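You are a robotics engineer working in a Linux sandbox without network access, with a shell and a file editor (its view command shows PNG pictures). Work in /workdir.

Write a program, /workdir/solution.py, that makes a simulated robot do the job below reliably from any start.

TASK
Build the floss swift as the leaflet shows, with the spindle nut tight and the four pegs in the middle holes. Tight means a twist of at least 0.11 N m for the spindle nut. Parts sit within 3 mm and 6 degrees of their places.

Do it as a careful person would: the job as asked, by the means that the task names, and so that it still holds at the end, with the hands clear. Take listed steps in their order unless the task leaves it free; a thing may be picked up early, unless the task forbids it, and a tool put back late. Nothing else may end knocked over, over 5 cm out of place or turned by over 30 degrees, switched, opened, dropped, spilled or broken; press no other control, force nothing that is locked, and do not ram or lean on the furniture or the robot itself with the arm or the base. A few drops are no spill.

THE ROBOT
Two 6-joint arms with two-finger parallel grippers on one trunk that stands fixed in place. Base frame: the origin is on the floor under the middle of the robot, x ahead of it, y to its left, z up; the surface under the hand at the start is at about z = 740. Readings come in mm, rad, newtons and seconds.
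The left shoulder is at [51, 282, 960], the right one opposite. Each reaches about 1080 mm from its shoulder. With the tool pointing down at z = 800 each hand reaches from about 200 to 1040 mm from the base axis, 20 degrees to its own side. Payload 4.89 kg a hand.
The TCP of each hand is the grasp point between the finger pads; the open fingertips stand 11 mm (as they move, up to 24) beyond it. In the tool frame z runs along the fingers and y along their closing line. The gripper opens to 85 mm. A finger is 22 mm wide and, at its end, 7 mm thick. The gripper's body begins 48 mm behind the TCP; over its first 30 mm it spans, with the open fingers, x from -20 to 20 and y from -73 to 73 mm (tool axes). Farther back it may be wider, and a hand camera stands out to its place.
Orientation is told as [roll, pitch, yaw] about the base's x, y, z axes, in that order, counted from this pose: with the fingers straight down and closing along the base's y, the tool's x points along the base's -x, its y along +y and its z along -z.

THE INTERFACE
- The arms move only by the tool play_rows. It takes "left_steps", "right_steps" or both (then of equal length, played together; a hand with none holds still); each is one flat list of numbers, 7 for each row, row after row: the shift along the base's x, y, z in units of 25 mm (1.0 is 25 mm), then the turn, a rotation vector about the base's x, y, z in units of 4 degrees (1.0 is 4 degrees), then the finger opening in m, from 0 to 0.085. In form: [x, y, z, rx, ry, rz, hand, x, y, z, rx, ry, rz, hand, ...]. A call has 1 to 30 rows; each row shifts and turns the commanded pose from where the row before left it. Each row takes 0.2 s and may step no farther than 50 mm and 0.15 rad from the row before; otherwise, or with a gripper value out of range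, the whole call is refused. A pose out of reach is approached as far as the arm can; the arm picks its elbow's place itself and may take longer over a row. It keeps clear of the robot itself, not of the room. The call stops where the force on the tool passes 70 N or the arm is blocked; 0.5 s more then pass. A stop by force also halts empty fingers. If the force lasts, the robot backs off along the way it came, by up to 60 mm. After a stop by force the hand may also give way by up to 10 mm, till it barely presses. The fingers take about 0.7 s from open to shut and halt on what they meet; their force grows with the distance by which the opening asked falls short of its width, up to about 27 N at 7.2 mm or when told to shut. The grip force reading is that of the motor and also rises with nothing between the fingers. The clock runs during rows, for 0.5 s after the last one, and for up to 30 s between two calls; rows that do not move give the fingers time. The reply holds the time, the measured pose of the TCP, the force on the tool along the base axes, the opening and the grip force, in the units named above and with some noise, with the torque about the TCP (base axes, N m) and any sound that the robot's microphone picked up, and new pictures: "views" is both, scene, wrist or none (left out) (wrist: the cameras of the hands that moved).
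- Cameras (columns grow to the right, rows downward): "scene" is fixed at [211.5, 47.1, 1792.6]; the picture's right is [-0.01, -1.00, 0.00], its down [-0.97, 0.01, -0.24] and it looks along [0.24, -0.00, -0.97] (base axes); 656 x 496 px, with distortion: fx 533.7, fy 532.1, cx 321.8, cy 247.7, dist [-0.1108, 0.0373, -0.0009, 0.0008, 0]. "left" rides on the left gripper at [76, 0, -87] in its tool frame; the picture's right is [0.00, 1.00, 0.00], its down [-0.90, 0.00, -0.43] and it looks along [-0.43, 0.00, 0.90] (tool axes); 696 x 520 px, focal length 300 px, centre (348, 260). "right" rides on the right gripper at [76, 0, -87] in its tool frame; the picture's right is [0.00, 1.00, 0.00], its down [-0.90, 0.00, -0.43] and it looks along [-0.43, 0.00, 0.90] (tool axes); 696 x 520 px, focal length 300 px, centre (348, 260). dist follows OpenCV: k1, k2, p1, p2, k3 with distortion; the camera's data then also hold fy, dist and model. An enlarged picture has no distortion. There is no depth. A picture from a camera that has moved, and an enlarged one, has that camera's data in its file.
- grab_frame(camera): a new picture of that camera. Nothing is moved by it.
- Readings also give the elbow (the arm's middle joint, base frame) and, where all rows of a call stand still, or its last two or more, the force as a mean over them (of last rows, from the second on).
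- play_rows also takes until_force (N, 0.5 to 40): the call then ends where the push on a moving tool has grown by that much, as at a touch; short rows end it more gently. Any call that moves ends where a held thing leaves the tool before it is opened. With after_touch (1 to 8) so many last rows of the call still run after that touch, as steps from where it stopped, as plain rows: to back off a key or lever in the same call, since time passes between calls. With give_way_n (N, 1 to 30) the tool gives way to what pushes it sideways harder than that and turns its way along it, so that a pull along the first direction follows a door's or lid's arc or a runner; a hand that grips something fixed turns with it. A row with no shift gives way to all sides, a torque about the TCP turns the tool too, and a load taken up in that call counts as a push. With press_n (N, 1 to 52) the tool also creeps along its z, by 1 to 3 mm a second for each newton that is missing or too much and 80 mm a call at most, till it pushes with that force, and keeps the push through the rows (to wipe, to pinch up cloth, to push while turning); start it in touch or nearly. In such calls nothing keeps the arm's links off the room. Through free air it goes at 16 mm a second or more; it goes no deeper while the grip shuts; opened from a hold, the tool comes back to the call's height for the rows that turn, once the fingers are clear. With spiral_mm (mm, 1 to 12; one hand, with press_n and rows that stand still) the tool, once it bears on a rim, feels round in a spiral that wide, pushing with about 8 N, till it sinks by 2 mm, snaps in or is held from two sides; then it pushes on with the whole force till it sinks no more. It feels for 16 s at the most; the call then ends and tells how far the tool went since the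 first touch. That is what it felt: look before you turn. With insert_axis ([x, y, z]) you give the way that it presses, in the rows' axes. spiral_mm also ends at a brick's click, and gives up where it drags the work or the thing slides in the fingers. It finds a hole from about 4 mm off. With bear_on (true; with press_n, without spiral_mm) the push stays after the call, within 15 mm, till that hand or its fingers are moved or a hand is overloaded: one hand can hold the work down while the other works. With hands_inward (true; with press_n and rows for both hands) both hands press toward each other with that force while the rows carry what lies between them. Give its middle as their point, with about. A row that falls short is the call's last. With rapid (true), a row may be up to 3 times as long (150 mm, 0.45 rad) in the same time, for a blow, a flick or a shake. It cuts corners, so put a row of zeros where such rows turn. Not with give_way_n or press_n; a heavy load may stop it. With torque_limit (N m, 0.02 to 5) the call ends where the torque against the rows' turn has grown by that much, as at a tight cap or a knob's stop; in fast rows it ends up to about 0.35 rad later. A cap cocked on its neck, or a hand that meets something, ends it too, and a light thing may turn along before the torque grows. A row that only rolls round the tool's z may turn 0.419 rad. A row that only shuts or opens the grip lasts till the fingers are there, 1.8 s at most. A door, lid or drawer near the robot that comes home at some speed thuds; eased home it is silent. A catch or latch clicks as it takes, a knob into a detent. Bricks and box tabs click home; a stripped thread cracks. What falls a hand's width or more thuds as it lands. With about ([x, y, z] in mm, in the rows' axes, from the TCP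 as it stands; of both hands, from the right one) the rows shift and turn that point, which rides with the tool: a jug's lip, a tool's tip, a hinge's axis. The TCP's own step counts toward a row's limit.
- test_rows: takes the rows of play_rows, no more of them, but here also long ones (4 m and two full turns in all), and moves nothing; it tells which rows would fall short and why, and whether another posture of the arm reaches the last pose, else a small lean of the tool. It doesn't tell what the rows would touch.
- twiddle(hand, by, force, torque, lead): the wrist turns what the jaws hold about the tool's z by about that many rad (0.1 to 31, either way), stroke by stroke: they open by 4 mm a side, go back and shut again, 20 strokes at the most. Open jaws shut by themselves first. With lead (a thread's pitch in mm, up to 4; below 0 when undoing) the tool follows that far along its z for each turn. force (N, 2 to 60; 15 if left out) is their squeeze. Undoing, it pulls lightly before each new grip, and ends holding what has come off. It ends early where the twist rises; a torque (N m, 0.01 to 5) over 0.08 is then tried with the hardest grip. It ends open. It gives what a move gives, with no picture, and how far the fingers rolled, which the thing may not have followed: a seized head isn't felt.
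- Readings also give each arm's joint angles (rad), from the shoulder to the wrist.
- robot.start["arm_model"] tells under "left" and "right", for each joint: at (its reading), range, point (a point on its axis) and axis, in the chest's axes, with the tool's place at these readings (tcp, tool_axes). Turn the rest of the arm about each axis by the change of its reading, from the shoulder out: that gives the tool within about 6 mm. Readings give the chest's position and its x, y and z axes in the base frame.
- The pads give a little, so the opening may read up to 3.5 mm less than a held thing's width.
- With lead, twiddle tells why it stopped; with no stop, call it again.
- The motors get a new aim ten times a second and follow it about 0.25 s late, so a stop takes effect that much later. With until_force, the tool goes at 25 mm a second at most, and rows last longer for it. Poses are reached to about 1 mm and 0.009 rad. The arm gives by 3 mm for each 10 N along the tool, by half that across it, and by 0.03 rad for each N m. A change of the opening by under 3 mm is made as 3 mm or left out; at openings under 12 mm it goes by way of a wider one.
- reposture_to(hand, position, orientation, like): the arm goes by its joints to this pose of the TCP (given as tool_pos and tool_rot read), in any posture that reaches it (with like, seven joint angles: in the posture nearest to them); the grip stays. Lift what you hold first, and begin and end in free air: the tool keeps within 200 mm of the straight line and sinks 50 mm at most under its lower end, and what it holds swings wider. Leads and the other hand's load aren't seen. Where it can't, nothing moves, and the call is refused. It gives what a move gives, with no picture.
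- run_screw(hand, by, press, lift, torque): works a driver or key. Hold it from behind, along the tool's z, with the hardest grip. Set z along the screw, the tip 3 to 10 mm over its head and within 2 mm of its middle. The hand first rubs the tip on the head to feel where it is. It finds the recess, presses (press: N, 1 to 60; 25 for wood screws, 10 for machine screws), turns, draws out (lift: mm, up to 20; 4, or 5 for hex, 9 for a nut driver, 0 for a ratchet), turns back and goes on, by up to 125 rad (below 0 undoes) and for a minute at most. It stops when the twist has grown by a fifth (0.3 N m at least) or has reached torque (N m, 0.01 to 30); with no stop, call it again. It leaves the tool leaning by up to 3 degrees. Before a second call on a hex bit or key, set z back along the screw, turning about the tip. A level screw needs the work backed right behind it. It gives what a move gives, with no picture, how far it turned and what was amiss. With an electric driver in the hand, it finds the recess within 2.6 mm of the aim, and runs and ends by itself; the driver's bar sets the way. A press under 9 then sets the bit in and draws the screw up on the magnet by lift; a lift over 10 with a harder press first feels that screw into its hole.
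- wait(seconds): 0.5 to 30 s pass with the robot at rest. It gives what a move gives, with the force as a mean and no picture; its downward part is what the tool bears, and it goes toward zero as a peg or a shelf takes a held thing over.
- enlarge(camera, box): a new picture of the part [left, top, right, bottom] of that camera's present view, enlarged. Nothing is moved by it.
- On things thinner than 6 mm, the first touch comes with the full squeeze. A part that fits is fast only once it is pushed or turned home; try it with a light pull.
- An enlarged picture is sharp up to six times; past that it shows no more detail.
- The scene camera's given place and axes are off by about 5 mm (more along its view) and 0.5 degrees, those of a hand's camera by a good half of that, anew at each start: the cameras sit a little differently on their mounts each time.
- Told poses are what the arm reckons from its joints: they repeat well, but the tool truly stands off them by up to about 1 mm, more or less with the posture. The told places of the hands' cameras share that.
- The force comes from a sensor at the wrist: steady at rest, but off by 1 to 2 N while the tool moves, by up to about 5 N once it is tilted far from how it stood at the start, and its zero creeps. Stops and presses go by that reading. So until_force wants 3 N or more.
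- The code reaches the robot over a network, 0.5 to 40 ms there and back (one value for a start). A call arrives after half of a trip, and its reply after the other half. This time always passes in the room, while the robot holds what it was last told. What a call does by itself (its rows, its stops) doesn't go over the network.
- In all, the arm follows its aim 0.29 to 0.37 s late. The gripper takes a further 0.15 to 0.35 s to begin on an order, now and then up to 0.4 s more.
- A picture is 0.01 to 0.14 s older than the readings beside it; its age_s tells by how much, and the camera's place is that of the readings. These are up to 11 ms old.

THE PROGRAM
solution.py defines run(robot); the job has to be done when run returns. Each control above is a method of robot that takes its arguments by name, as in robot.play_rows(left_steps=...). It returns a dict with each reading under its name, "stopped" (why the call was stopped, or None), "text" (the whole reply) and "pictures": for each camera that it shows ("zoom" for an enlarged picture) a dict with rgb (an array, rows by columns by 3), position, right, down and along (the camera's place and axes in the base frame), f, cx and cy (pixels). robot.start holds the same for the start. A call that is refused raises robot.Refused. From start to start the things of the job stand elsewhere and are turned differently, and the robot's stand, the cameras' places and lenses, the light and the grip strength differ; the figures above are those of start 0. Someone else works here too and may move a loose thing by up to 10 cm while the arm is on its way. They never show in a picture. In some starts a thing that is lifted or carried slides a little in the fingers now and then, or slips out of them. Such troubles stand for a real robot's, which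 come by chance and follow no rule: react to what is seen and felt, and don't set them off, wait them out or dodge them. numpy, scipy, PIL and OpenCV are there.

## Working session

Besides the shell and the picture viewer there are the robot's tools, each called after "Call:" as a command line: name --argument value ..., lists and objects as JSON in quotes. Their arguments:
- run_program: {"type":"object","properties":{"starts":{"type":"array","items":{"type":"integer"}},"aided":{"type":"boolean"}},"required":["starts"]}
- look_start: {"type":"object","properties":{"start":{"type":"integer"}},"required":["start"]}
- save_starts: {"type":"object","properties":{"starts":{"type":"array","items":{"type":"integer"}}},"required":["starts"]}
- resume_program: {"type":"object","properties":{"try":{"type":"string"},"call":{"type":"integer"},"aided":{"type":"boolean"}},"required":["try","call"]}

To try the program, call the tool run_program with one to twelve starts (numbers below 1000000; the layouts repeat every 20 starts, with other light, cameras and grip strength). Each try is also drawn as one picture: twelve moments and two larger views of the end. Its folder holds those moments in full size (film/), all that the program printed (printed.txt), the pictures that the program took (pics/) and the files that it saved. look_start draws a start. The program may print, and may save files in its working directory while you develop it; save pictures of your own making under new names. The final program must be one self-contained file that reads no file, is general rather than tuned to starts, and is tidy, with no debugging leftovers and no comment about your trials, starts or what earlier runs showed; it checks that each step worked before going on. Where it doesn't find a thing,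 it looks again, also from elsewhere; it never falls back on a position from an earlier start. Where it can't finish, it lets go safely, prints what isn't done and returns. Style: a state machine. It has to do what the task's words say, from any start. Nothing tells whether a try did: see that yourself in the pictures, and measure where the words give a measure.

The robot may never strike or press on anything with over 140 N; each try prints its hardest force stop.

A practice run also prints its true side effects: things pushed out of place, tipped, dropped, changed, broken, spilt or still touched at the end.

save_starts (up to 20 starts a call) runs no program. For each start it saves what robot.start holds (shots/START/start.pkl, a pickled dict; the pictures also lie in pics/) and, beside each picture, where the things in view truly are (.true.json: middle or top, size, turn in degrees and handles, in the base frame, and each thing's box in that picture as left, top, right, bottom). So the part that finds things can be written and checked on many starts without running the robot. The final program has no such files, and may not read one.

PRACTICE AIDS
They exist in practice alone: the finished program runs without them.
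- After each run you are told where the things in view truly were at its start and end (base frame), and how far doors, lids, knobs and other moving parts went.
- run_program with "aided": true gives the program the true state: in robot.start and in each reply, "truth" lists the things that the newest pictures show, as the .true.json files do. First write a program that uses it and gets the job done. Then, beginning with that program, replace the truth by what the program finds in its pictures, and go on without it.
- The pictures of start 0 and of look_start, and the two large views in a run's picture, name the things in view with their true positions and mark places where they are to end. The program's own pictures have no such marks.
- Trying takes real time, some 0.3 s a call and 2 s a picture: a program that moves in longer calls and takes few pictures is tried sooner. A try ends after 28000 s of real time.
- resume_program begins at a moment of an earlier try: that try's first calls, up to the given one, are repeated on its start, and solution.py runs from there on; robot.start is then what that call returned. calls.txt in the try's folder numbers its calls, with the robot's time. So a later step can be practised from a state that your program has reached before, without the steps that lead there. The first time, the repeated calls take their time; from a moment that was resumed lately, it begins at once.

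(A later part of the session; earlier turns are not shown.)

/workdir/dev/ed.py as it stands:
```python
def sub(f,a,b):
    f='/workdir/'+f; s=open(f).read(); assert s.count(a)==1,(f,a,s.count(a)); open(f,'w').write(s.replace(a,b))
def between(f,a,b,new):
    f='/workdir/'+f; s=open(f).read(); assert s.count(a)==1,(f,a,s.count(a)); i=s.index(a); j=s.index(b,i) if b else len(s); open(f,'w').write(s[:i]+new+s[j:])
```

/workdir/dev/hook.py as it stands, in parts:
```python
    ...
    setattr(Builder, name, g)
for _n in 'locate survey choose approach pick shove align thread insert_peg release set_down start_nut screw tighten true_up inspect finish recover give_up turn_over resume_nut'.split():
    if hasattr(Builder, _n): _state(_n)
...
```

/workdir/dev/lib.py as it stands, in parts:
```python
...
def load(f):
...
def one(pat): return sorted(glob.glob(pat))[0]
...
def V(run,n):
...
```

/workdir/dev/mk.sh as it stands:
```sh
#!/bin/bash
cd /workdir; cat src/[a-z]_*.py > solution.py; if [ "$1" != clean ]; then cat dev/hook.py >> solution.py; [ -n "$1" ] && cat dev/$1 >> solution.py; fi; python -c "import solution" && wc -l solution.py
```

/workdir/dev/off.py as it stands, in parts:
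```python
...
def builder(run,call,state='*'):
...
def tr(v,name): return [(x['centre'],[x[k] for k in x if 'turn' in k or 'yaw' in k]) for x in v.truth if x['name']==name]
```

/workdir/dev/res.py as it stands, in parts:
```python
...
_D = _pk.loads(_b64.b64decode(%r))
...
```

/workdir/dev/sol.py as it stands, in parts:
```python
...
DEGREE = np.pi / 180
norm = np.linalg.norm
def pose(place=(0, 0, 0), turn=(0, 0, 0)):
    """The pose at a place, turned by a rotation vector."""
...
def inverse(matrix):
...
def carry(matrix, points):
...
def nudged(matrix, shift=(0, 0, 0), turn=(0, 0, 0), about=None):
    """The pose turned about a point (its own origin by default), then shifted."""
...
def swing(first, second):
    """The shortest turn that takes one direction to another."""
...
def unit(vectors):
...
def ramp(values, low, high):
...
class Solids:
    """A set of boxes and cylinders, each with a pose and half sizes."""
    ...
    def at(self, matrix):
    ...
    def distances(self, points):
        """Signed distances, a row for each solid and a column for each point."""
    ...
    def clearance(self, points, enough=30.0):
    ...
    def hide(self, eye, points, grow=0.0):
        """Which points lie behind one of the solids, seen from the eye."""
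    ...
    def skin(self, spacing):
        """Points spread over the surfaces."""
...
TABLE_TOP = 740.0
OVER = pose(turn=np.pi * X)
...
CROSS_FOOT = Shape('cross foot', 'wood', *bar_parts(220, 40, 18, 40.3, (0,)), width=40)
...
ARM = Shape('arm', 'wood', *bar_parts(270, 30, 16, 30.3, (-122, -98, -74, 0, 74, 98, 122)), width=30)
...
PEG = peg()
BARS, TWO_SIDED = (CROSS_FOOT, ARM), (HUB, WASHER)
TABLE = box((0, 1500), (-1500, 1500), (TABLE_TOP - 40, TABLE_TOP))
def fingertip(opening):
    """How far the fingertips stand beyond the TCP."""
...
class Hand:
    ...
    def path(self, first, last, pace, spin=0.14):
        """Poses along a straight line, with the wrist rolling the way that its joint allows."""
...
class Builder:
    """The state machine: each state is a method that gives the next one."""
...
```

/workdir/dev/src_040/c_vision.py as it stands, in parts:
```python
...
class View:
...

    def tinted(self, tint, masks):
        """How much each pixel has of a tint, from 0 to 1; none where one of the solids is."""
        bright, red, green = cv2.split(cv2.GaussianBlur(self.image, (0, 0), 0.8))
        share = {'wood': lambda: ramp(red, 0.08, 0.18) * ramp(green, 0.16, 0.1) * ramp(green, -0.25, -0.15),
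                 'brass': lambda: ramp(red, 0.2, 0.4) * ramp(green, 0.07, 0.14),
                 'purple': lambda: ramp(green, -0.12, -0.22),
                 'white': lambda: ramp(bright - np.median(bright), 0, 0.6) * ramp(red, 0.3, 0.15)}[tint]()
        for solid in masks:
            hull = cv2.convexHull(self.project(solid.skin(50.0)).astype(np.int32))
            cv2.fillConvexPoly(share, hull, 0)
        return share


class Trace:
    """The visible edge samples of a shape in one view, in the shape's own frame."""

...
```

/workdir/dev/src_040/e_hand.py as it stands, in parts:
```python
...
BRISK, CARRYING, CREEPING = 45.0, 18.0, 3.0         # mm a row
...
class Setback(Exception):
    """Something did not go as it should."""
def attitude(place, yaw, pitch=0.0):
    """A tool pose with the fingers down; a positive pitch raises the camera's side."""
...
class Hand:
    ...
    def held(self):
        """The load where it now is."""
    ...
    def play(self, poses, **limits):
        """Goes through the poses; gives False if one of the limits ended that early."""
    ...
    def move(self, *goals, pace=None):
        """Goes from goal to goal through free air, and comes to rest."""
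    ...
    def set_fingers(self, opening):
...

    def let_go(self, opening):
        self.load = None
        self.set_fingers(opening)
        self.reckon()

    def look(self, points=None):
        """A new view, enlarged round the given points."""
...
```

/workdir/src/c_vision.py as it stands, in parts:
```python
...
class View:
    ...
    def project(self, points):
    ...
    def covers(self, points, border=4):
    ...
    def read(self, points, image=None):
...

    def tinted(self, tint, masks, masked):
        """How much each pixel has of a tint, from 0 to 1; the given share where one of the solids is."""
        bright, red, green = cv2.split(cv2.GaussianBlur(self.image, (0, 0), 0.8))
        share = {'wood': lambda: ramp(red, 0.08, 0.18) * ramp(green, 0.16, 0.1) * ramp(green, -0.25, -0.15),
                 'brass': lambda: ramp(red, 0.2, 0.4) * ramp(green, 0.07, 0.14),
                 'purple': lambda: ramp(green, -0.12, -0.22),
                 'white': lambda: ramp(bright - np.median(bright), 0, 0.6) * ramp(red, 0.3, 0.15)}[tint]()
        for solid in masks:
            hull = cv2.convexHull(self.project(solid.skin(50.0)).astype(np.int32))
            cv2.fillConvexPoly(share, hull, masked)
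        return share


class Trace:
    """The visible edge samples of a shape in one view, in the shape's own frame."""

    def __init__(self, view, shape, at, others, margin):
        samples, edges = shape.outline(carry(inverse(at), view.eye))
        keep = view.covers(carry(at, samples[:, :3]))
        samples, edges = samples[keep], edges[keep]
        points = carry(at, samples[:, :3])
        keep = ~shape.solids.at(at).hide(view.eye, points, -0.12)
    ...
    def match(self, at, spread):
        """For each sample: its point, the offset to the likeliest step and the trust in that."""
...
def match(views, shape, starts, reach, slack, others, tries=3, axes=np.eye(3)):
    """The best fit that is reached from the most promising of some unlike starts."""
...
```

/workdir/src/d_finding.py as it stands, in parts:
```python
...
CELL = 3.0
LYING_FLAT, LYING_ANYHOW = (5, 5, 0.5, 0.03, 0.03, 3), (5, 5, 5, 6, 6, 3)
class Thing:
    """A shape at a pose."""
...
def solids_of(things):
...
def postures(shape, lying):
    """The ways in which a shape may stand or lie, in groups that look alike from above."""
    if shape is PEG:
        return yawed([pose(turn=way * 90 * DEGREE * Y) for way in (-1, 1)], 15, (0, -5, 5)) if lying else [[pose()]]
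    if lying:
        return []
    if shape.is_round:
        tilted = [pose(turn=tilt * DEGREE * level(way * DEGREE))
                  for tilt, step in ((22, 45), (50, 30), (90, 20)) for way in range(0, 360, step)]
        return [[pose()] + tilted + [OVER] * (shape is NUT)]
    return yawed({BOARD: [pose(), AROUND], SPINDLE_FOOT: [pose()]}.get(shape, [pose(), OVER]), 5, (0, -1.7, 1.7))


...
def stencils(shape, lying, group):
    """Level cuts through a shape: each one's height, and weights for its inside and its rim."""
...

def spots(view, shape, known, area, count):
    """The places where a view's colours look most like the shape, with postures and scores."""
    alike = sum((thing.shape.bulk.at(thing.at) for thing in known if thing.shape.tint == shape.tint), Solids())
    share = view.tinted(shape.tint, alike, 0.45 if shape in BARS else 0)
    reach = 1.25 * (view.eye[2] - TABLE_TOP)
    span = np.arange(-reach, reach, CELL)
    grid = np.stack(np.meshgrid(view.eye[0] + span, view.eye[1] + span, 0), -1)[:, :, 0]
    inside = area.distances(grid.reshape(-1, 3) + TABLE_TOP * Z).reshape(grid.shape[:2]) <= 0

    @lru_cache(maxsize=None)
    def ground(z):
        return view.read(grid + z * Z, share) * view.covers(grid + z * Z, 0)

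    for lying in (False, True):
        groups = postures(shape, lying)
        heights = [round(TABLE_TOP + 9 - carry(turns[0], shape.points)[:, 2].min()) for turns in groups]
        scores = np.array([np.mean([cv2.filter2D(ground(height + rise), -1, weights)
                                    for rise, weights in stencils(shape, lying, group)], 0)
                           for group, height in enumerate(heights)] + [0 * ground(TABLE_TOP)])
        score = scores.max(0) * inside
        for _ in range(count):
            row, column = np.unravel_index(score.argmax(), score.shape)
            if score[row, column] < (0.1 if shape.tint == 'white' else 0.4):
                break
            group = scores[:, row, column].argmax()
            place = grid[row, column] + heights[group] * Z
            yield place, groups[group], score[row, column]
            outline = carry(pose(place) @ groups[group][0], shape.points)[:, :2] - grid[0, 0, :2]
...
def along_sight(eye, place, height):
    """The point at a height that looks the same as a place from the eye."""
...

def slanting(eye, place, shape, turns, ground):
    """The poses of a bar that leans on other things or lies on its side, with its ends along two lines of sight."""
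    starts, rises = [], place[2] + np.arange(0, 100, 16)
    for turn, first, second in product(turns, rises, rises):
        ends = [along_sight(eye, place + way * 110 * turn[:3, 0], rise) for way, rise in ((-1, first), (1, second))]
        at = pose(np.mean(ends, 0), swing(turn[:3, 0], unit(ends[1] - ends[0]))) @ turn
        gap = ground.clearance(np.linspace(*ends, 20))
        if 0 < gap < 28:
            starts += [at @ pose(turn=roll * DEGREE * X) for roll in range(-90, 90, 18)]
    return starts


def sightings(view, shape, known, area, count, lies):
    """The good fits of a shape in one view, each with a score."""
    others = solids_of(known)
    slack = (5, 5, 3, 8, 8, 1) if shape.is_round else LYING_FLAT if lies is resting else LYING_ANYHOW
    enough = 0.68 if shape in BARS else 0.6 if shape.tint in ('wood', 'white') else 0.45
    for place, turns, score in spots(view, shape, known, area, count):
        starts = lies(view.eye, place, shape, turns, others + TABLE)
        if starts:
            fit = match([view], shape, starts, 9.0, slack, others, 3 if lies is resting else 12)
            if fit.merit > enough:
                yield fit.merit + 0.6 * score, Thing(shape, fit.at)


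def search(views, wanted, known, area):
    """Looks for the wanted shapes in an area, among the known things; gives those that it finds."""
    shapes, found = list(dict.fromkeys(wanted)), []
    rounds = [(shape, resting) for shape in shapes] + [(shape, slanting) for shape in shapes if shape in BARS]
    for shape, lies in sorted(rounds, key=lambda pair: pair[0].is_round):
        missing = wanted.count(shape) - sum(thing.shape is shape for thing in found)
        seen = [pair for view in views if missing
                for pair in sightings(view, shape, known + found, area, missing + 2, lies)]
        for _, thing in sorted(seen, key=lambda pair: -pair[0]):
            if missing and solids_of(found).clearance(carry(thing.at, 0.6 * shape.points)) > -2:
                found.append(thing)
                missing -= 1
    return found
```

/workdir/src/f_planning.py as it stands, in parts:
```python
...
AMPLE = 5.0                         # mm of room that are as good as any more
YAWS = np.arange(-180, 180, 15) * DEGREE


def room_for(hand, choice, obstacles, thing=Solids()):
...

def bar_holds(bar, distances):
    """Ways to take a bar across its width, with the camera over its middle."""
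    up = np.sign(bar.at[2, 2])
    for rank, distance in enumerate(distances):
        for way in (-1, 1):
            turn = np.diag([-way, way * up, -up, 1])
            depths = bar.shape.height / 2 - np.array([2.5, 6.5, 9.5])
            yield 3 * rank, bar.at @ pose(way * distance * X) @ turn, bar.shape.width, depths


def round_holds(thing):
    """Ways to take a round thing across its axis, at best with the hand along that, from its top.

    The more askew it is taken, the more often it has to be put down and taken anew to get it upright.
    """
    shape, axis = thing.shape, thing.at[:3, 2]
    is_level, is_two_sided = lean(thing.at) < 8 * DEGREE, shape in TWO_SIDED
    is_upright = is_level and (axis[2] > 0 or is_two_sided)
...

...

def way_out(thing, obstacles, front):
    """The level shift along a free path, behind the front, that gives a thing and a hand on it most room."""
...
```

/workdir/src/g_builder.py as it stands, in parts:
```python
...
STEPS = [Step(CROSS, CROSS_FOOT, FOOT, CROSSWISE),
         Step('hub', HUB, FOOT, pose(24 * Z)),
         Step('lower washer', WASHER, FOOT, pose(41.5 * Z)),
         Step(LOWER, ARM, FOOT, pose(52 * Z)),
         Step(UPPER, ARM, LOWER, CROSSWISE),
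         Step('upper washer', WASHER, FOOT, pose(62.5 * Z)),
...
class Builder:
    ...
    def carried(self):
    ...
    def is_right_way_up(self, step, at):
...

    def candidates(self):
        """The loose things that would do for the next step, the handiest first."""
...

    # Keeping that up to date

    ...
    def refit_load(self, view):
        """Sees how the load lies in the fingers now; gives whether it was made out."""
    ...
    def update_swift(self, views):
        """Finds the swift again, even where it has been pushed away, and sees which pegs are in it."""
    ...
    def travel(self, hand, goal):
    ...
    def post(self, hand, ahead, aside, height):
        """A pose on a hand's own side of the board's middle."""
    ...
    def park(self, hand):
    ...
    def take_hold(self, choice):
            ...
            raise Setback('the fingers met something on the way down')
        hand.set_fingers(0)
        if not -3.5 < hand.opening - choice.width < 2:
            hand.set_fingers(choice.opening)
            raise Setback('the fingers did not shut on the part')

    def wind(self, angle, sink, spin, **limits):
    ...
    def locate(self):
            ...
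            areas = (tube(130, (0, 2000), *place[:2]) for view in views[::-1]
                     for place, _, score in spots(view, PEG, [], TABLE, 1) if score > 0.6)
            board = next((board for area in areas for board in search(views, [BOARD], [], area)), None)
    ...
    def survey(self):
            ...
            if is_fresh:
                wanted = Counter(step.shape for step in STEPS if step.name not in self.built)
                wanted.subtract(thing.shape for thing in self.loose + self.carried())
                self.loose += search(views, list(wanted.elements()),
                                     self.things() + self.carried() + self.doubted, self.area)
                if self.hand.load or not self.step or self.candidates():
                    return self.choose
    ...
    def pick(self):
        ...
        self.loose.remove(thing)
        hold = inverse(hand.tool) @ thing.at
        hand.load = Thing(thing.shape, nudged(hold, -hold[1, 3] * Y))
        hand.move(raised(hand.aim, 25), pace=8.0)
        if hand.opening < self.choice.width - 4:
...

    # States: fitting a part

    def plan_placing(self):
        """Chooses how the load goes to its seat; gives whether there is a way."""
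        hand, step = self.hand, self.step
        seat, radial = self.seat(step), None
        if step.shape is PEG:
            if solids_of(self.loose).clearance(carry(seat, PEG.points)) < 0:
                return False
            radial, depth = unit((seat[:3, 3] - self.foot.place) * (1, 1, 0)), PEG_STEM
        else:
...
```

```bash
cd /workdir; python - <<'E'
import sys; sys.path.insert(0,'dev')
from ed import *
between('src/c_vision.py','    def tinted(','class Trace','''    def tinted(self, tint, masks):
        """Two shares for each pixel: how much it has of a tint outside the masking solids, and how much is masked."""
        bright, red, green = cv2.split(cv2.GaussianBlur(self.image, (0, 0), 0.8))
        share = {'wood': lambda: ramp(red, 0.08, 0.18) * ramp(green, 0.16, 0.1) * ramp(green, -0.25, -0.15),
                 'brass': lambda: ramp(red, 0.2, 0.4) * ramp(green, 0.07, 0.14),
                 'purple': lambda: ramp(green, -0.12, -0.22),
                 'white': lambda: ramp(bright - np.median(bright), 0, 0.6) * ramp(red, 0.3, 0.15)}[tint]()
        shares = np.dstack([share, 0 * share])
        for solid in masks:
            hull = cv2.convexHull(self.project(solid.skin(50.0)).astype(np.int32))
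            cv2.fillConvexPoly(shares, hull, (0, 1))
        return shares


''')
between('src/d_finding.py','def spots(','        score = scores.max(0)','''def colours(view, shape, known):
    """Where a view has a shape's tint, and where known things of that tint are."""
    alike = (thing.shape.bulk.at(thing.at) for thing in known if thing.shape.tint == shape.tint)
    return view.tinted(shape.tint, sum(alike, Solids()))


def spots(view, shape, shares, area, count):
    """The places where a view's colours look most like the shape, with postures and scores."""
    reach = 1.25 * (view.eye[2] - TABLE_TOP)
    span = np.arange(-reach, reach, CELL)
    grid = np.stack(np.meshgrid(view.eye[0] + span, view.eye[1] + span, 0), -1)[:, :, 0]
    inside = area.distances(grid.reshape(-1, 3) + TABLE_TOP * Z).reshape(grid.shape[:2]) <= 0

    @lru_cache(maxsize=None)
    def ground(z):
        return cv2.split(view.read(grid + z * Z, shares) * view.covers(grid + z * Z, 0)[..., None])

    def likeness(z, weights):
        tinted, masked = ground(z)
        return cv2.filter2D(tinted, -1, weights) * (1 + cv2.filter2D(masked, -1, np.maximum(weights, 0)))

    for lying in (False, True) if shape is PEG else (False,):
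        groups = postures(shape, lying)
        heights = [round(TABLE_TOP + 9 - carry(turns[0], shape.points)[:, 2].min()) for turns in groups]
        scores = np.array([np.mean([likeness(height + rise, weights) for rise, weights in stencils(shape, lying, group)], 0)
                           for group, height in enumerate(heights)])
''')
sub('src/d_finding.py','''    if lying:
        return []
''','')
between('src/d_finding.py','def sightings(','def search(','''def sightings(view, shape, known, area, count, lies):
    """The good fits of a shape in one view, each with a score."""
    others, shares = solids_of(known), colours(view, shape, known)
    slack = (5, 5, 3, 8, 8, 1) if shape.is_round else LYING_FLAT if lies is resting else LYING_ANYHOW
    enough = 0.68 if shape in BARS else 0.6 if shape.tint in ('wood', 'white') else 0.45
    for place, turns, score in spots(view, shape, shares, area, count):
        starts = lies(view.eye, place, shape, turns, others + TABLE)
        if starts:
            fit = match([view], shape, starts, 9.0, slack, others, 3 if lies is resting else 12)
            if fit.merit > enough:
                yield fit.merit + 0.6 * score, Thing(shape, fit.at)


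''')
sub('src/g_builder.py',"spots(view, PEG, [], TABLE, 1)","spots(view, PEG, colours(view, PEG, []), TABLE, 1)")
E
cd dev; cat > t23.py <<'E'
from off import *
import re
for run,a,shape in (('042_221',181,ARM),('042_222',53,CROSS_FOOT),('042_225',271,ARM),('042_220',32,CROSS_FOOT),('042_224',74,CROSS_FOOT),('040_216',119,ARM),('040_216',212,ARM)):
    c=max(int(f.split('/')[-1][1:4]) for f in glob.glob('/workdir/runs/%s_start%s/s*_survey.pkl'%tuple(run.split('_'))) if int(f.split('/')[-1][1:4])<a)
    B=builder(run,c,'survey'); vs=[V(run,a),V(run,a+1)]; B.left.load=B.right.load=None
    rest=[x for x in B.loose if x.shape in BARS]; B.loose=[]
    B.update_swift(vs)
    known=[B.board]+list(B.built.values())+rest
    print(run,tr(vs[0],'swift arm' if shape is ARM else 'cross foot'))
    for v in vs:
        others=solids_of(known); sh=colours(v,shape,known)
        for place,turns,score in spots(v,shape,sh,B.area,3):
            out=[]
            for lies in (resting,slanting):
                t=time.time(); st=lies(v.eye,place,shape,turns,others+TABLE)
                if not st: continue
                f=match([v],shape,st,9.0,LYING_FLAT if lies is resting else LYING_ANYHOW,others,3 if lies is resting else 12)
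                P=carry(f.at,shape.points*(0.97,0.7,0.7)); P=P[v.covers(P)&~v.hand.hide(v.eye,P,2)]
                c=v.read(P[None],sh)[0].mean(0) if len(P) else (0,0)
                out.append('m%.2f c%.2f %.2f %s %s'%(f.merit,*c,f.at[:3,3].round(),np.degrees(Rotation.from_matrix(f.at[:3,:3]).as_euler('ZYX')).round()))
            print('  ',place[:2].round(),'%.2f'%score,*out,sep=' | ')
E
python t23.py
```

```text
042_221 [([514.0, 134.0, 775.0], [56.0]), ([503.0, 380.0, 757.0], [0.0])]
   | [534. 148.] | 0.47 | m0.58 c0.46 0.46 [527. 153. 773.] [ 56.   0. 180.] | m0.68 c0.49 0.47 [522. 156. 781.] [49. 13. 62.]
   | [597. 676.] | 0.43 | m0.28 c0.73 0.00 [609. 693. 748.] [  -0.    0. -180.] | m0.77 c0.69 0.00 [575. 645. 781.] [-19. -17. -40.]
   | [529. 167.] | 0.81 | m0.54 c0.55 0.41 [526. 154. 776.] [56.  0.  0.] | m0.74 c0.66 0.34 [518. 151. 790.] [ 59.  14. -76.]
042_222 [([412.0, 103.0, 778.0], [-3.0])]
   | [415.  89.] | 0.79 | m0.42 c0.83 0.16 [413.  92. 758.] [  -3.   -0. -180.] | m0.81 c0.83 0.17 [413. 101. 775.] [-3. -1. 89.]
   | [532.  80.] | 0.54 | m0.35 c0.90 0.08 [525.  85. 758.] [176.  -0. 180.] | m0.67 c0.68 0.31 [476. 140. 829.] [-180.    5.  124.]
   | [523. 734.] | 0.47 | m0.31 c0.77 0.00 [524. 749. 749.] [  0.   0. 180.] | m0.68 c0.76 0.00 [493. 702. 791.] [ -28.  -23. -127.]
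   | [415. 117.] | 0.79 | m0.47 c0.83 0.16 [412. 108. 767.] [ 176.    0. -180.] | m0.81 c0.84 0.16 [412. 104. 775.] [176.   1.  89.]
   | [535. 111.] | 0.51 | m0.30 c0.91 0.01 [530. 107. 758.] [176.  -0. 180.] | m0.56 c0.77 0.16 [503.  91. 792.] [ 157.   24. -130.]
   | [283. 123.] | 0.46 | m0.30 c0.42 0.09 [282. 123. 758.] [-3. -0. -0.] | m0.40 c0.36 0.12 [279.  90. 797.] [-18. -20. 128.]
042_225 [([661.0, 113.0, 773.0], [86.0]), ([603.0, 430.0, 757.0], [0.0])]
   | [671. 110.] | 0.57 | m0.63 c0.85 0.15 [660. 117. 775.] [ 90.   0. 180.] | m0.91 c0.86 0.14 [661. 113. 773.] [ 86.   7. 180.]
   | [779. 728.] | 0.52 | m0.29 c1.00 0.00 [790. 744. 748.] [  -0.   -0. -180.] | m0.74 c1.00 0.00 [757. 671. 804.] [ 24.  20. 142.]
   | [674. -70.] | 0.41 | m0.40 c0.58 0.32 [660. -39. 775.] [ 90.  -0. 180.] | m0.62 c0.52 0.41 [644.  15. 821.] [  72.   28. -125.]
   | [673. 119.] | 0.63 | m0.56 c0.74 0.19 [663. 120. 772.] [ 90.  -0. 180.] | m0.88 c0.80 0.20 [662. 113. 774.] [ 86.   7. 179.]
   | [397.  71.] | 0.46 | m0.33 c0.87 0.00 [385.  75. 748.] [90.  0.  0.] | m0.89 c0.87 0.00 [394.  57. 765.] [ 88.  -6. -77.]
   | [ 394. -253.] | 0.45 | m0.44 c1.00 0.00 [ 381. -258.  748.] [  90.    0. -180.] | m0.83 c1.00 0.00 [ 403. -251.  805.] [ 84. -24. 104.]
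042_220 [([514.0, 146.0, 776.0], [-1.0])]
   | [516. 138.] | 0.83 | m0.76 c0.81 0.19 [515. 146. 774.] [-1. -0.  0.] | m0.76 c0.81 0.19 [515. 146. 774.] [-0. -1.  0.]
   | [633. 132.] | 0.45 | m0.40 c0.96 0.04 [625. 144. 772.] [179.  -0. 180.] | m0.49 c1.00 0.00 [633. 148. 783.] [174.  -9.  32.]
   | [387. 138.] | 0.43 | m0.38 c0.36 0.13 [383. 148. 774.] [ -1.   0. 180.] | m0.37 c0.39 0.15 [394. 170. 814.] [-15.  23. 146.]
   | [514. 155.] | 0.59 | m0.76 c0.82 0.17 [516. 147. 773.] [-1. -0.  0.] | m0.77 c0.82 0.17 [515. 146. 773.] [-1. -1.  1.]
042_224 [([554.0, -30.0, 776.0], [-6.0])]
   | [557. -47.] | 0.58 | m0.42 c0.81 0.15 [555. -29. 774.] [-3. -0. -0.] | m0.78 c0.83 0.15 [555. -33. 775.] [-6. -0.  0.]
   | [559. -19.] | 0.64 | m0.79 c0.84 0.16 [555. -29. 774.] [174.   0.  -0.] | m0.79 c0.84 0.16 [555. -30. 775.] [174.  -0.  -0.]
040_216 [([602.0, 172.0, 773.0], [46.0]), ([603.0, 380.0, 757.0], [0.0])]
   | [609. 171.] | 0.72 | m0.60 c0.80 0.20 [600. 171. 771.] [49.  0. -0.] | m0.91 c0.78 0.22 [600. 172. 773.] [46.  6. -7.]
   | [603. 188.] | 0.72 | m0.55 c0.86 0.05 [608. 177. 775.] [ 42.   0. 180.] | m0.90 c0.94 0.06 [603. 176. 769.] [45.  6. -5.]
040_216 [([604.0, 171.0, 775.0], [49.0]), ([530.0, 258.0, 774.0], [-90.0])]
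   | [615. 174.] | 0.63 | m0.92 c0.77 0.23 [603. 171. 774.] [49.  0. -0.] | m0.92 c0.76 0.24 [603. 172. 775.] [49.  0. -0.]
   | [592. 168.] | 0.73 | m0.56 c0.84 0.14 [588. 154. 775.] [  49.    0. -180.] | m0.69 c0.89 0.11 [593. 146. 789.] [ 54.  13. 111.]
   | [685. 276.] | 0.42 | m0.43 c0.97 0.02 [684. 278. 757.] [51. -0.  0.] | m0.47 c0.83 0.00 [666. 213. 804.] [ 53.  13. -70.]
```

```bash
cd /workdir; python - <<'E'
import sys; sys.path.insert(0,'dev')
from ed import *
between('src/d_finding.py','def slanting(','def search(','''def slanting(eye, place, shape, turns, ground):
    """The poses of a bar that leans on things on the board or lies on its side, with its ends on two lines of sight."""
    is_over_board = ground.clearance(place[None]) < place[2] - TABLE_TOP - 2
    starts, rises = [], place[2] + np.arange(0, 100, 16)
    for turn, first, second in product(turns * is_over_board, rises, rises):
        ends = [along_sight(eye, place + way * 110 * turn[:3, 0], rise) for way, rise in ((-1, first), (1, second))]
        at = pose(np.mean(ends, 0), swing(turn[:3, 0], unit(ends[1] - ends[0]))) @ turn
        if 0 < ground.clearance(np.linspace(*ends, 20)) < 28:
            starts += [at @ pose(turn=roll * DEGREE * X) for roll in range(-90, 90, 18)]
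    return starts


def sightings(view, shape, known, area, count, lies):
    """The good fits of a shape in one view, each with a score."""
    others = solids_of(known)
    slack = (5, 5, 3, 8, 8, 1) if shape.is_round else LYING_FLAT if lies is resting else LYING_ANYHOW
    enough = 0.7 if shape in BARS else 0.6 if shape.tint in ('wood', 'white') else 0.45
    for place, turns, score in spots(view, shape, known, area, count):
        starts = lies(view.eye, place, shape, turns, others + TABLE)
        if not starts:
            continue
        fit = match([view], shape, starts, 9.0, slack, others, 3 if lies is resting else 12)
        if shape in BARS and fit.merit < 0.85:
            starts = [fit.at @ pose(slide * X) @ side for slide in range(-36, 37, 9) for side in (pose(), OVER)]
            fit = max(fit, match([view], shape, starts, 5.0, slack, others), key=lambda fit: fit.merit)
        if fit.merit > enough:
            yield fit.merit + 0.6 * score, Thing(shape, fit.at)


''')
between('src/d_finding.py','def colours(','    reach = 1.25','''def spots(view, shape, known, area, count):
    """The places where a view's colours look most like the shape, with postures and scores."""
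    alike = sum((thing.shape.bulk.at(thing.at) for thing in known if thing.shape.tint == shape.tint), Solids())
    shares = view.tinted(shape.tint, alike)
''')
sub('src/g_builder.py',"spots(view, PEG, colours(view, PEG, []), TABLE, 1)","spots(view, PEG, [], TABLE, 1)")
sub('src/d_finding.py',"""        scores = np.array([np.mean([likeness(height + rise, weights) for rise, weights in stencils(shape, lying, group)], 0)
                           for group, height in enumerate(heights)])
""","""        scores = np.array([np.mean([likeness(height + rise, weights)
                                    for rise, weights in stencils(shape, lying, group)], 0)
                           for group, height in enumerate(heights)])
""")
between('src/f_planning.py','def bar_holds(','def round_holds(','''def across(side, distance):
    """The tool's pose at a distance along a bar, facing one side of it, with the camera over its middle."""
    way = np.sign(distance)
    return side @ pose(distance * X) @ np.diag([-way, way, -1, 1])


def bar_holds(bar, distances):
    """Ways to take a bar from a side that faces up, at best a broad one."""
    shape = bar.shape
    for quarter, (width, height) in enumerate([(shape.width, shape.height), (shape.height, shape.width)] * 2):
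        side = bar.at @ pose(turn=quarter * 90 * DEGREE * X)
        for (rank, distance), way in product(enumerate(distances if side[2, 2] > 0.55 else ()), (-1, 1)):
            depths = height / 2 - np.array([2.5, 6.5, 9.5])
            yield 3 * (rank + quarter % 2), across(side, way * distance), width, depths


''')
sub('src/f_planning.py','''def way_out(''','''def meeting(giver, top):
    """The tool poses in which one hand offers a bar and the other takes it from the side that is to be on top."""
    shape = giver.load.shape
    hold = across(top, np.copysign(52, top[0, 0])) @ pose((shape.height / 2 - 2.5 - fingertip(shape.width)) * Z)
    roll = np.arctan2(-hold[1, 2], hold[2, 2])
    offer = (attitude(MEETING_PLACE, (90 * giver.side + np.copysign(45, roll)) * DEGREE)
             @ pose(turn=-roll / 2 * X) @ pose(-top[:3, 3]))
    return offer, offer @ hold


def way_out(''')
sub('src/f_planning.py',"YAWS = np.arange(-180, 180, 15) * DEGREE\n","YAWS = np.arange(-180, 180, 15) * DEGREE\nMEETING_PLACE = (540, 0, TABLE_TOP + 370)\n")
sub('src/e_hand.py','''    def let_go(self, opening):''','''    def shut_on(self, width):
        """Shuts the fingers on something of that width, or else opens them again."""
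        opening = self.grip
        self.set_fingers(0)
        if not -3.5 < self.opening - width < 2:
            self.set_fingers(opening)
            raise Setback('the fingers did not shut on the part')

    def take_on(self, thing):
        """Makes a thing the load; the fingers have centred it."""
        hold = inverse(self.tool) @ thing.at
        self.load = Thing(thing.shape, nudged(hold, -hold[1, 3] * Y))

    def let_go(self, opening):''')
sub('src/g_builder.py','''        hand.set_fingers(0)
        if not -3.5 < hand.opening - choice.width < 2:
            hand.set_fingers(choice.opening)
            raise Setback('the fingers did not shut on the part')
''','''        hand.shut_on(choice.width)
''')
sub('src/g_builder.py','''        hold = inverse(hand.tool) @ thing.at
        hand.load = Thing(thing.shape, nudged(hold, -hold[1, 3] * Y))
''','''        hand.take_on(thing)
''')
sub('src/g_builder.py','''    # States: fitting a part
''','''    def hand_over(self):
        """Turns a bar over: the other hand takes it, in the air, from the side that is to be on top."""
        hands = giver, taker = self.hand, self.idle_hand
        width = giver.load.shape.width
        self.refit_load(giver.look(giver.held.points))
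        goals = meeting(giver, self.top_side())
        taker.grip = width + 30
        for hand, goal in zip(hands, goals):
            self.travel(hand, goal @ pose(-70 * Z))
        try:
            giver.move(goals[0])
            if not taker.play(taker.path(taker.aim, goals[1], 5.0), until_force=8.0):
                raise Setback('the other hand met something on its way to the part')
            taker.shut_on(width)
            taker.take_on(giver.held)
            self.hand = taker
            giver.let_go(giver.opening + 30)
        finally:
            for hand, goal in zip(hands, goals):
                hand.move(goal @ pose(-70 * Z), pace=CARRYING)
            self.park(self.idle_hand)
        self.travel(taker, self.post(taker, 0, 150, 230))
        return self.align

    # States: fitting a part

    def top_side(self):
        """The load's pose in the tool frame, turned so that its z is the side that is to be on top."""
        return self.hand.load.at @ (pose() if self.seat(self.step)[2, 2] > 0 else OVER)
''')
sub('src/g_builder.py','''        hand, step = self.hand, self.step
        if not self.plan_placing():
            return self.set_down
        marks''','''        hand, step = self.hand, self.step
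        if step.shape in BARS and self.top_side()[2, 2] > -0.5:
            return self.hand_over
        if not self.plan_placing():
            return self.set_down
        marks''')
between('src/g_builder.py','    def candidates(self):','    # Keeping that up','''    def unseen(self):
        """The shapes of the parts that are still needed and not known to be anywhere."""
        wanted = Counter(step.shape for step in STEPS if step.name not in self.built)
        wanted.subtract(thing.shape for thing in self.loose + self.carried())
        return list(wanted.elements())

    def candidates(self):
        """The loose things that would do for the next step, the handiest first."""
        step, seat = self.step, self.seat(self.step)
        things = [thing for thing in self.loose if thing.shape is step.shape]
        if step.shape is ARM and ARM in self.unseen():
            things = [thing for thing in things if self.is_right_way_up(step, thing.at)]
        return sorted(things, key=lambda thing: norm(thing.place - seat[:3, 3])
                      + 500 * norm(thing.at[:3, 2] - seat[:3, 2]) * (thing.shape in (ARM, PEG)))

''')
between('src/g_builder.py','''                wanted = Counter(step.shape for step in STEPS if step.name not in self.built)
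                wanted.subtract''','                if self.hand.load or not','''                self.loose += search(views, self.unseen(), self.things() + self.carried() + self.doubted, self.area)
''')
E
sed -i 's/turn_over resume_nut/hand_over/' dev/hook.py
cd dev; cat > t23.py <<'E'
from off import *
import re
for run,a,shape in (('042_221',181,ARM),('042_222',53,CROSS_FOOT),('042_225',271,ARM),('042_220',32,CROSS_FOOT),('042_224',74,CROSS_FOOT),('040_216',119,ARM),('040_216',212,ARM)):
    c=max(int(f.split('/')[-1][1:4]) for f in glob.glob('/workdir/runs/%s_start%s/s*_survey.pkl'%tuple(run.split('_'))) if int(f.split('/')[-1][1:4])<a)
    B=builder(run,c,'survey'); vs=[V(run,a),V(run,a+1)]; B.left.load=B.right.load=None
    B.loose=[]
    B.update_swift(vs)
    t=time.time(); F=search(vs,B.unseen(),B.things(),B.area)
    print(run,'%.1fs'%(time.time()-t),tr(vs[0],'swift arm' if shape is ARM else 'cross foot'))
    print('   ',[(x.shape.name,x.place.round(),np.degrees(Rotation.from_matrix(x.at[:3,:3]).as_euler('ZYX')).round()) if x.shape in BARS else x.shape.name for x in F])
E
python t23.py | sed 's/array//g'
```

```text
042_221 3.7s [([514.0, 134.0, 775.0], [56.0]), ([503.0, 380.0, 757.0], [0.0])]
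    [('arm', ([503., 380., 757.]), ([   0.,    0., -180.])), ('arm', ([513., 134., 776.]), ([56.,  0.,  0.])), 'washer', 'spindle nut', 'peg', 'peg', 'peg', 'peg']Traceback (most recent call last):
  File "/workdir/dev/t23.py", line 8, in <module>
    t=time.time(); F=search(vs,B.unseen(),B.things(),B.area)
                     ~~~~~~^^^^^^^^^^^^^^^^^^^^^^^^^^^^^^^^^
  File "/workdir/dev/sol.py", line 723, in search
    for pair in sightings(view, shape, known + found, area, missing + 2, lies)]
                ~~~~~~~~~^^^^^^^^^^^^^^^^^^^^^^^^^^^^^^^^^^^^^^^^^^^^^^^^^^^^^
  File "/workdir/dev/sol.py", line 705, in sightings
    starts = lies(view.eye, place, shape, turns, others + TABLE)
  File "/workdir/dev/sol.py", line 691, in slanting
    for turn, first, second in product(turns * is_over_board, rises, rises):
                                       ~~~~~~^~~~~~~~~~~~~~~
TypeError: can't multiply sequence by non-int of type 'numpy.bool'
```

```bash
cd /workdir; python - <<'E'
import sys; sys.path.insert(0,'dev')
from ed import *
sub('src/d_finding.py','''    is_over_board = ground.clearance(place[None]) < place[2] - TABLE_TOP - 2
    starts, rises = [], place[2] + np.arange(0, 100, 16)
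    for turn, first, second in product(turns * is_over_board, rises, rises):
''','''    if ground.clearance(place[None]) > place[2] - TABLE_TOP - 2:
        return []
    starts, rises = [], place[2] + np.arange(0, 100, 16)
    for turn, first, second in product(turns, rises, rises):
''')
E
cd dev; python t23.py | sed 's/array//g'; cd ..; cat > dev/x_stop.py <<'E'
PATIENCE = 5
_choose = Builder.choose
def _ch(self):
    if len(self.built) > len(_D['built']): return self.finish
    return _choose(self)
Builder.choose = _ch
E
ls runs/042_start223/s0[23]*; python dev/res.py 042_223 29 x_stop.py survey
```

```text
042_221 3.6s [([514.0, 134.0, 775.0], [56.0]), ([503.0, 380.0, 757.0], [0.0])]
    [('arm', ([503., 380., 757.]), ([   0.,    0., -180.])), ('arm', ([513., 134., 776.]), ([56.,  0.,  0.])), 'washer', 'spindle nut', 'peg', 'peg', 'peg', 'peg']
042_222 29.9s [([412.0, 103.0, 778.0], [-3.0])]
    [('arm', ([402., 430., 757.]), ([   0.,    0., -180.])), ('arm', ([402., 365., 757.]), ([0., 0., 0.])), ('cross foot', ([412., 104., 775.]), ([176.,   1.,  89.])), 'hub', 'washer', 'washer', 'spindle nut', 'peg', 'peg', 'peg', 'peg']
042_225 27.8s [([661.0, 113.0, 773.0], [86.0]), ([603.0, 430.0, 757.0], [0.0])]
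    [('arm', ([603., 431., 756.]), ([  -0.,   -0., -180.])), ('arm', ([661., 113., 773.]), ([ 86.,   7., 180.])), 'washer', 'spindle nut', 'peg', 'peg', 'peg', 'peg']
042_220 5.3s [([514.0, 146.0, 776.0], [-1.0])]
    [('cross foot', ([515., 146., 774.]), ([-1., -0.,  0.])), ('arm', ([503., 367., 757.]), ([-0., -0.,  0.])), ('arm', ([503., 432., 757.]), ([  -0.,   -0., -180.])), 'hub', 'washer', 'washer', 'spindle nut', 'peg', 'peg', 'peg', 'peg']
042_224 5.4s [([554.0, -30.0, 776.0], [-6.0])]
    [('cross foot', ([555., -30., 775.]), ([174.,  -0.,   0.])), ('arm', ([553., 329., 758.]), ([  -0.,    0., -180.])), ('arm', ([553., 264., 757.]), ([-0.,  0.,  0.])), 'hub', 'washer', 'washer', 'spindle nut', 'peg', 'peg', 'peg', 'peg']
040_216 15.2s [([602.0, 172.0, 773.0], [46.0]), ([603.0, 380.0, 757.0], [0.0])]
    [('arm', ([602., 380., 757.]), ([  -0.,    0., -180.])), ('arm', ([600., 172., 773.]), ([46.,  6., -7.])), 'washer', 'spindle nut', 'peg', 'peg', 'peg', 'peg']
040_216 26.2s [([604.0, 171.0, 775.0], [49.0]), ([530.0, 258.0, 774.0], [-90.0])]
    [('arm', ([604., 173., 774.]), ([49., -0.,  0.])), ('arm', ([529., 259., 774.]), ([ 90.,   6., 175.])), 'washer', 'spindle nut', 'peg', 'peg', 'peg', 'peg']
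runs/042_start223/s023_align.pkl
runs/042_start223/s026_recover.pkl
runs/042_start223/s029_survey.pkl
1880 solution.py
/workdir/runs/042_start223/s029_survey.pkl
```

Call:
resume_program --try "runs/042_start223" --call 29 --aided true

```text
start 223: the program ran to its end; ended at 124 s after 51 calls; force stops 0; side effects: none; picture: runs/043_start223/film.png
truly, at the start (base frame, mm): cross foot middle [545.0, 195.0, 758.0], turned 0.0 degrees; wooden hub middle [488.0, -390.0, 759.0], turned 83.0 degrees; nylon washer middle [540.0, -275.0, 760.0], turned -90.0 degrees; nylon washer middle [620.0, -275.0, 760.0], turned -90.0 degrees; swift arm middle [553.0, 265.0, 757.0], turned 0.0 degrees; swift arm middle [553.0, 330.0, 757.0], turned 0.0 degrees; swift peg middle [455.0, -195.0, 790.0], turned -90.0 degrees; swift peg middle [515.0, -195.0, 790.0], turned -90.0 degrees; swift peg middle [575.0, -195.0, 790.0], turned -90.0 degrees; swift peg middle [635.0, -195.0, 790.0], turned -90.0 degrees; spindle nut middle [395.0, -254.0, 756.0], turned 48.0 degrees; spindle foot middle [550.0, 0.0, 791.0], turned -90.0 degrees; swift leaflet middle [873.0, -26.0, 873.0], turned -106.0 degrees; floss swift board middle [545.0, 0.0, 752.0], turned -90.0 degrees
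truly, at the end (base frame, mm): cross foot middle [550.0, 0.0, 758.0], turned 180.0 degrees; wooden hub middle [488.0, -390.0, 759.0], turned 83.0 degrees; nylon washer middle [540.0, -275.0, 760.0], turned -90.0 degrees; nylon washer middle [620.0, -275.0, 760.0], turned -90.0 degrees; swift arm middle [553.0, 265.0, 757.0], turned 0.0 degrees; swift arm middle [553.0, 330.0, 757.0], turned 0.0 degrees; swift peg middle [455.0, -195.0, 790.0], turned -90.0 degrees; swift peg middle [515.0, -195.0, 790.0], turned -90.0 degrees; swift peg middle [575.0, -195.0, 790.0], turned -90.0 degrees; swift peg middle [635.0, -195.0, 790.0], turned -90.0 degrees; spindle nut middle [395.0, -254.0, 756.0], turned 48.0 degrees; folded teal t-shirt middle [590.0, -725.0, 771.0], turned -89.0 degrees; folded teal t-shirt middle [600.0, -721.0, 750.0], turned -91.0 degrees
The floss swift is built.
```

```bash
cd /workdir; python dev/lg.py 043_223 | sed -n '/^PICK/,$p' | cut -c1-200 | head -70
```

```text
PICK (cross foot) c42 t50 wall 19
 c43 t52.6 l n6 [572.9 176.8 800.1] [0.3 0.4 7.9] F [-0.3 0.6 0.5] Tz 0.02 o 62.4 g 0.1 e [0.5 0.2 0.3] [0.1 0 -0.2]
 c44 t55 l n9 [573.1 176.8 773.7] [0.3 0.4 7.9] F [0.3 0.3 0] Tz 0.00 o 62.4 g 0.1 uf e [0.7 0.2 0.1] [0.1 0 -0.2]
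 c45 t57.1 l n1 [573 176.8 773.7] [0.3 0.4 7.9] F [0.4 -0.3 0.2] Tz 0.03 o 40 g 20.8 e [0.6 0.2 0.1] [0.1 0 -0.2]
 c46 t58.7 l n5 [573 176.8 798.7] [0.3 0.4 7.9] F [-0.1 0.4 -1.2] Tz 02 o 40 g 20.7 e [0.6 0.2 0.1] [0.1 0 -0.2]
ALIGN (cross foot) c46 t59 wall 29
HAND_OVER (cross foot) c46 t59 wall 29
 m4 cross foot v [47] merit 0.81 seen 133 [536.9 171.8 782.2] tilt [-0.1 0.1] up yaw 8 d [0.2 0 -1] err [0.9 -0.2 -0.8] 0.11s
 c48 t63.7 l n21 [504 87.1 1111.4] [-89.5 0.2 45] F [-2.4 -0.2 0.4] Tz 0.35 o 40 g 20.7 e [-0.3 0 1.2] [0.1 0.4 0]
 c49 t70.4 r n30 [564.7 -96.8 1109.5] [-89.8 -0.1 -134.7] F [0.8 -1.4 -2] Tz 08 o 70.3 g 0.1 e [0.3 0.7 -0.9] [0 -0.1 0.1]
 c50 t72 l n5 [554.2 37.3 1110.7] [-89.4 0.2 45] F [-3.1 -0.6 0] Tz 0.46 o 40 g 20.9 e [0.4 -0.3 0.7] [0.1 0.5 0]
 c51 t75.5 r n14 [514.2 -48.5 1109.4] [-89.8 -0.1 -134.7] F [1.3 -1.5 -1.8] Tz 03 o 70 g 0.1 uf e [-0.5 -0.3 -0.8] [0 -0.1 0.1]
 c52 t77.5 r n1 [514 -48.7 1110] [-90 0 -134.7] F [1.4 -1.1 -0.6] Tz 0.02 o 40 g 20.9 e [-0.7 -0.5 -0.2] [0.2 0 0.1]
 c53 t79 l n1 [554.1 37.6 1110.5] [-89.5 0.1 45] F [-2 -0.9 1.9] Tz 0.38 o 70.8 g 0 e [0.3 0 0.5] [0.1 0.3 0]
 c54 t80.6 l n5 [504.2 86.5 1110.7] [-90 0.1 45.1] F [-1.9 -0.7 1.5] Tz 0.35 o 70.8 g 0 e [-0.1 -0.6 0.5] [-0.2 -0.1 0.1]
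 c55 t82.2 r n5 [564.1 -97.6 1109.5] [-89.9 -0.2 -134.7] F [0.5 -0.9 -1.8] Tz 05 o 40 g 20.5 e [-0.3 -0.1 -0.9] [0 0.1 0.1]
 c56 t86.5 l n18 [465.1 428.9 1041.1] [-0.1 0.1 -0.1] F [0.1 -0.3 0.2] Tz 0.00 o 70.3 g 0 e [-0.6 -0.4 1.1] [-0.1 0.1 -0.1]
 c57 t93.1 r n30 [545.6 -149.7 970.1] [0.1 0 0] F [0.2 0.2 0.4] Tz 0.00 o 40 g 20.6 e [-0.1 1 0.1] [0.1 0 0]
ALIGN (cross foot) c57 t93 wall 71
 choice ('cost 0 room 5.0', '[603.6 -0.9 773.5]', 'yaw 0 pitch 0 open 53') 0.02s
 c59 t95.8 r n10 [604.3 -37.7 869.8] [0.4 -0.2 0.5] F [-0.3 -0.1 0.2] Tz 0.01 o 40 g 20.9 e [0.4 1.2 1] [0.2 -0.2 0.1]
 m5 cross foot v [60] merit 0.78 seen 54 [552.4 -38 852.5] tilt [0.2 -0.2] dn yaw -179.5 d [1 0 -1.9] err [0.4 1 -0.5] 0.07s
 m6 spindle foot v [60, 61] merit 0.92 seen 414 [550.6 0.5 757.8] tilt [0 0] up yaw 90 d [-0.1 1.6 0.3] err [0.6 0.5 -0.2] 0.22s
 choice ('cost 0 room 5.0', '[602.5 0.4 775.6]', 'yaw 0 pitch 0 open 53') 0.02s
 c63 t98.3 r n7 [603.5 0.5 863.2] [-0.1 0 -0.1] F [0 0 -0.1] Tz 0.00 o 40 g 21 e [1 0.1 0.3] [-0.3 -0.1 -0.1]
 c64 t99.3 r n2 [602.1 -0.1 862.7] [-0.1 0.1 -0.1] F [0.2 0.3 -0.1] Tz 0.00 o 40 g 20.6 e [0.6 -0.5 0] [-0.3 0 -0.1]
 c65 t100.3 r n2 [603 0.6 862.1] [-0.1 0.1 -0.1] F [0.2 0.1 0.1] Tz 0.02 o 40 g 21 e [1.1 -0.3 -0.7] [-0.3 0 -0.1]
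 c66 t101.4 r n2 [601.5 0.6 862.5] [-0.2 0.1 -0.1] F [0.6 -0.1 -0.2] Tz 01 o 40 g 20.5 e [-0.1 -0.2 -0.7] [-0.4 0 -0.1]
 c67 t102.4 r n2 [603.1 0.5 863.4] [-0.1 0.1 -0.1] F [0.2 0 -0.3] Tz 0.01 o 40 g 20.7 e [0.9 -0.3 0] [-0.3 0 -0.1]
 c68 t103.5 r n2 [602.4 1 863] [-0.1 0.1 -0.1] F [-0.1 -0.1 0.1] Tz 0.03 o 40 g 20.6 e [0.5 0.2 -0.1] [-0.3 0 -0.1]
 c69 t104.5 r n2 [602 -0.1 863] [-0.1 0.1 -0.1] F [0.1 0.4 -0.1] Tz 0.03 o 40 g 21.1 e [0 -0.7 -0.1] [-0.3 0 -0.1]
 c70 t105.5 r n2 [602.8 0.8 862.6] [-0.2 0.1 -0.1] F [0 0.2 0] Tz 0.02 o 40 g 21.5 e [0.6 -0.1 -0.4] [-0.4 0 -0.1]
 c71 t106.6 r n2 [602.9 0.7 862.9] [-0.1 0.1 -0.1] F [0 -0.1 -0.2] Tz 0.02 o 40 g 20.8 e [0.8 0 -0.2] [-0.3 0 -0.1]
 c72 t107.6 r n2 [602.3 0.1 863.2] [-0.1 0.1 -0.1] F [0.3 0.2 -0.1] Tz 0.02 o 40 g 20.4 e [0.4 -0.5 0.1] [-0.3 0 -0.1]
 c73 t108.6 r n2 [603.1 0.6 862.5] [-0.1 0.1 -0.1] F [0 0 -0.5] Tz 0.00 o 40 g 20.8 e [1.1 -0.2 -0.5] [-0.3 0 -0.1]
 c74 t109.7 r n2 [601.9 0.5 862.5] [-0.1 0.1 -0.1] F [0.2 0.1 -0.3] Tz 0.00 o 40 g 21.2 e [0.1 -0.3 -0.6] [-0.3 0 -0.1]
 c75 t110.7 r n2 [602.8 0.1 863.1] [-0.1 0.1 -0.1] F [-0.2 0.1 -0.5] Tz 0.02 o 40 g 20.8 e [0.7 -0.7 -0.2] [-0.3 0 -0.1]
THREAD (cross foot) c75 t111 wall 92
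 c76 t117.3 r n30 [602.3 0.5 775.6] [-0.2 0.1 -0.1] F [0.3 0.3 0.2] Tz 0.01 o 40 g 20.9 uf e [0.2 -0.3 -0.2] [-0.4 0 -0.1]
RELEASE (cross foot) c76 t117 wall 102
 c77 t118.6 r n1 [602.6 0.5 776.3] [-0.2 0.1 -0.1] F [0.2 0.1 0.2] Tz 0.00 o 53.2 g 0 e [0.5 -0.3 0.5] [-0.4 0 -0.1]
 c78 t120.6 r n7 [602.2 0.2 871.4] [-0.2 0.1 -0.1] F [0.3 -0.1 -0.7] Tz 0.01 o 53.2 g 0 e [-0.4 -0.3 -0.5] []
 m7 cross foot v [79] merit 0.82 seen 75 [550.1 0 757.9] tilt [-0.2 -0.3] dn yaw 179.9 d [-0.5 -0.5 0.1] err [0.1 0 -0.1] 0.04s
FINISH (hub) c79 t121 wall 105
 c80 t123.8 r n12 [466.2 -430.9 1039.6] [0.4 0.2 -0.1] F [0.4 0.5 -0.4] Tz 0.01 o 53.2 g 0 e [0.5 -0.2 -0.4] [0.4 0.2 -0.1]
END t124 wall 107
```

View /workdir/runs/043_start223/film.png

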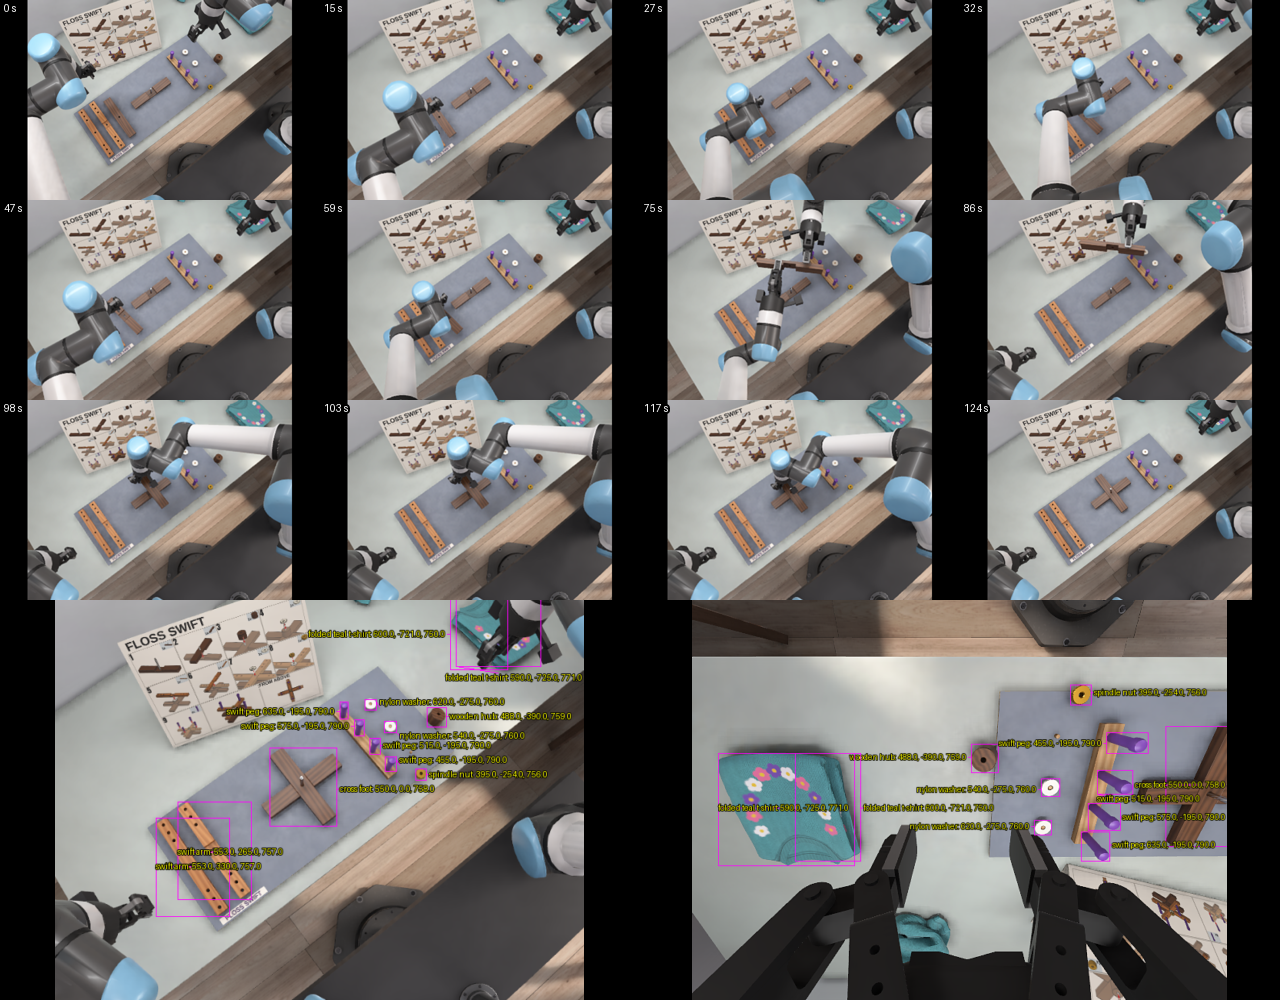

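```bash
cd /workdir; sed -i 's/^PATIENCE = 5/PATIENCE = 6/' dev/x_many.py; dev/mk.sh x_many.py
```

```text
1869 solution.py
```

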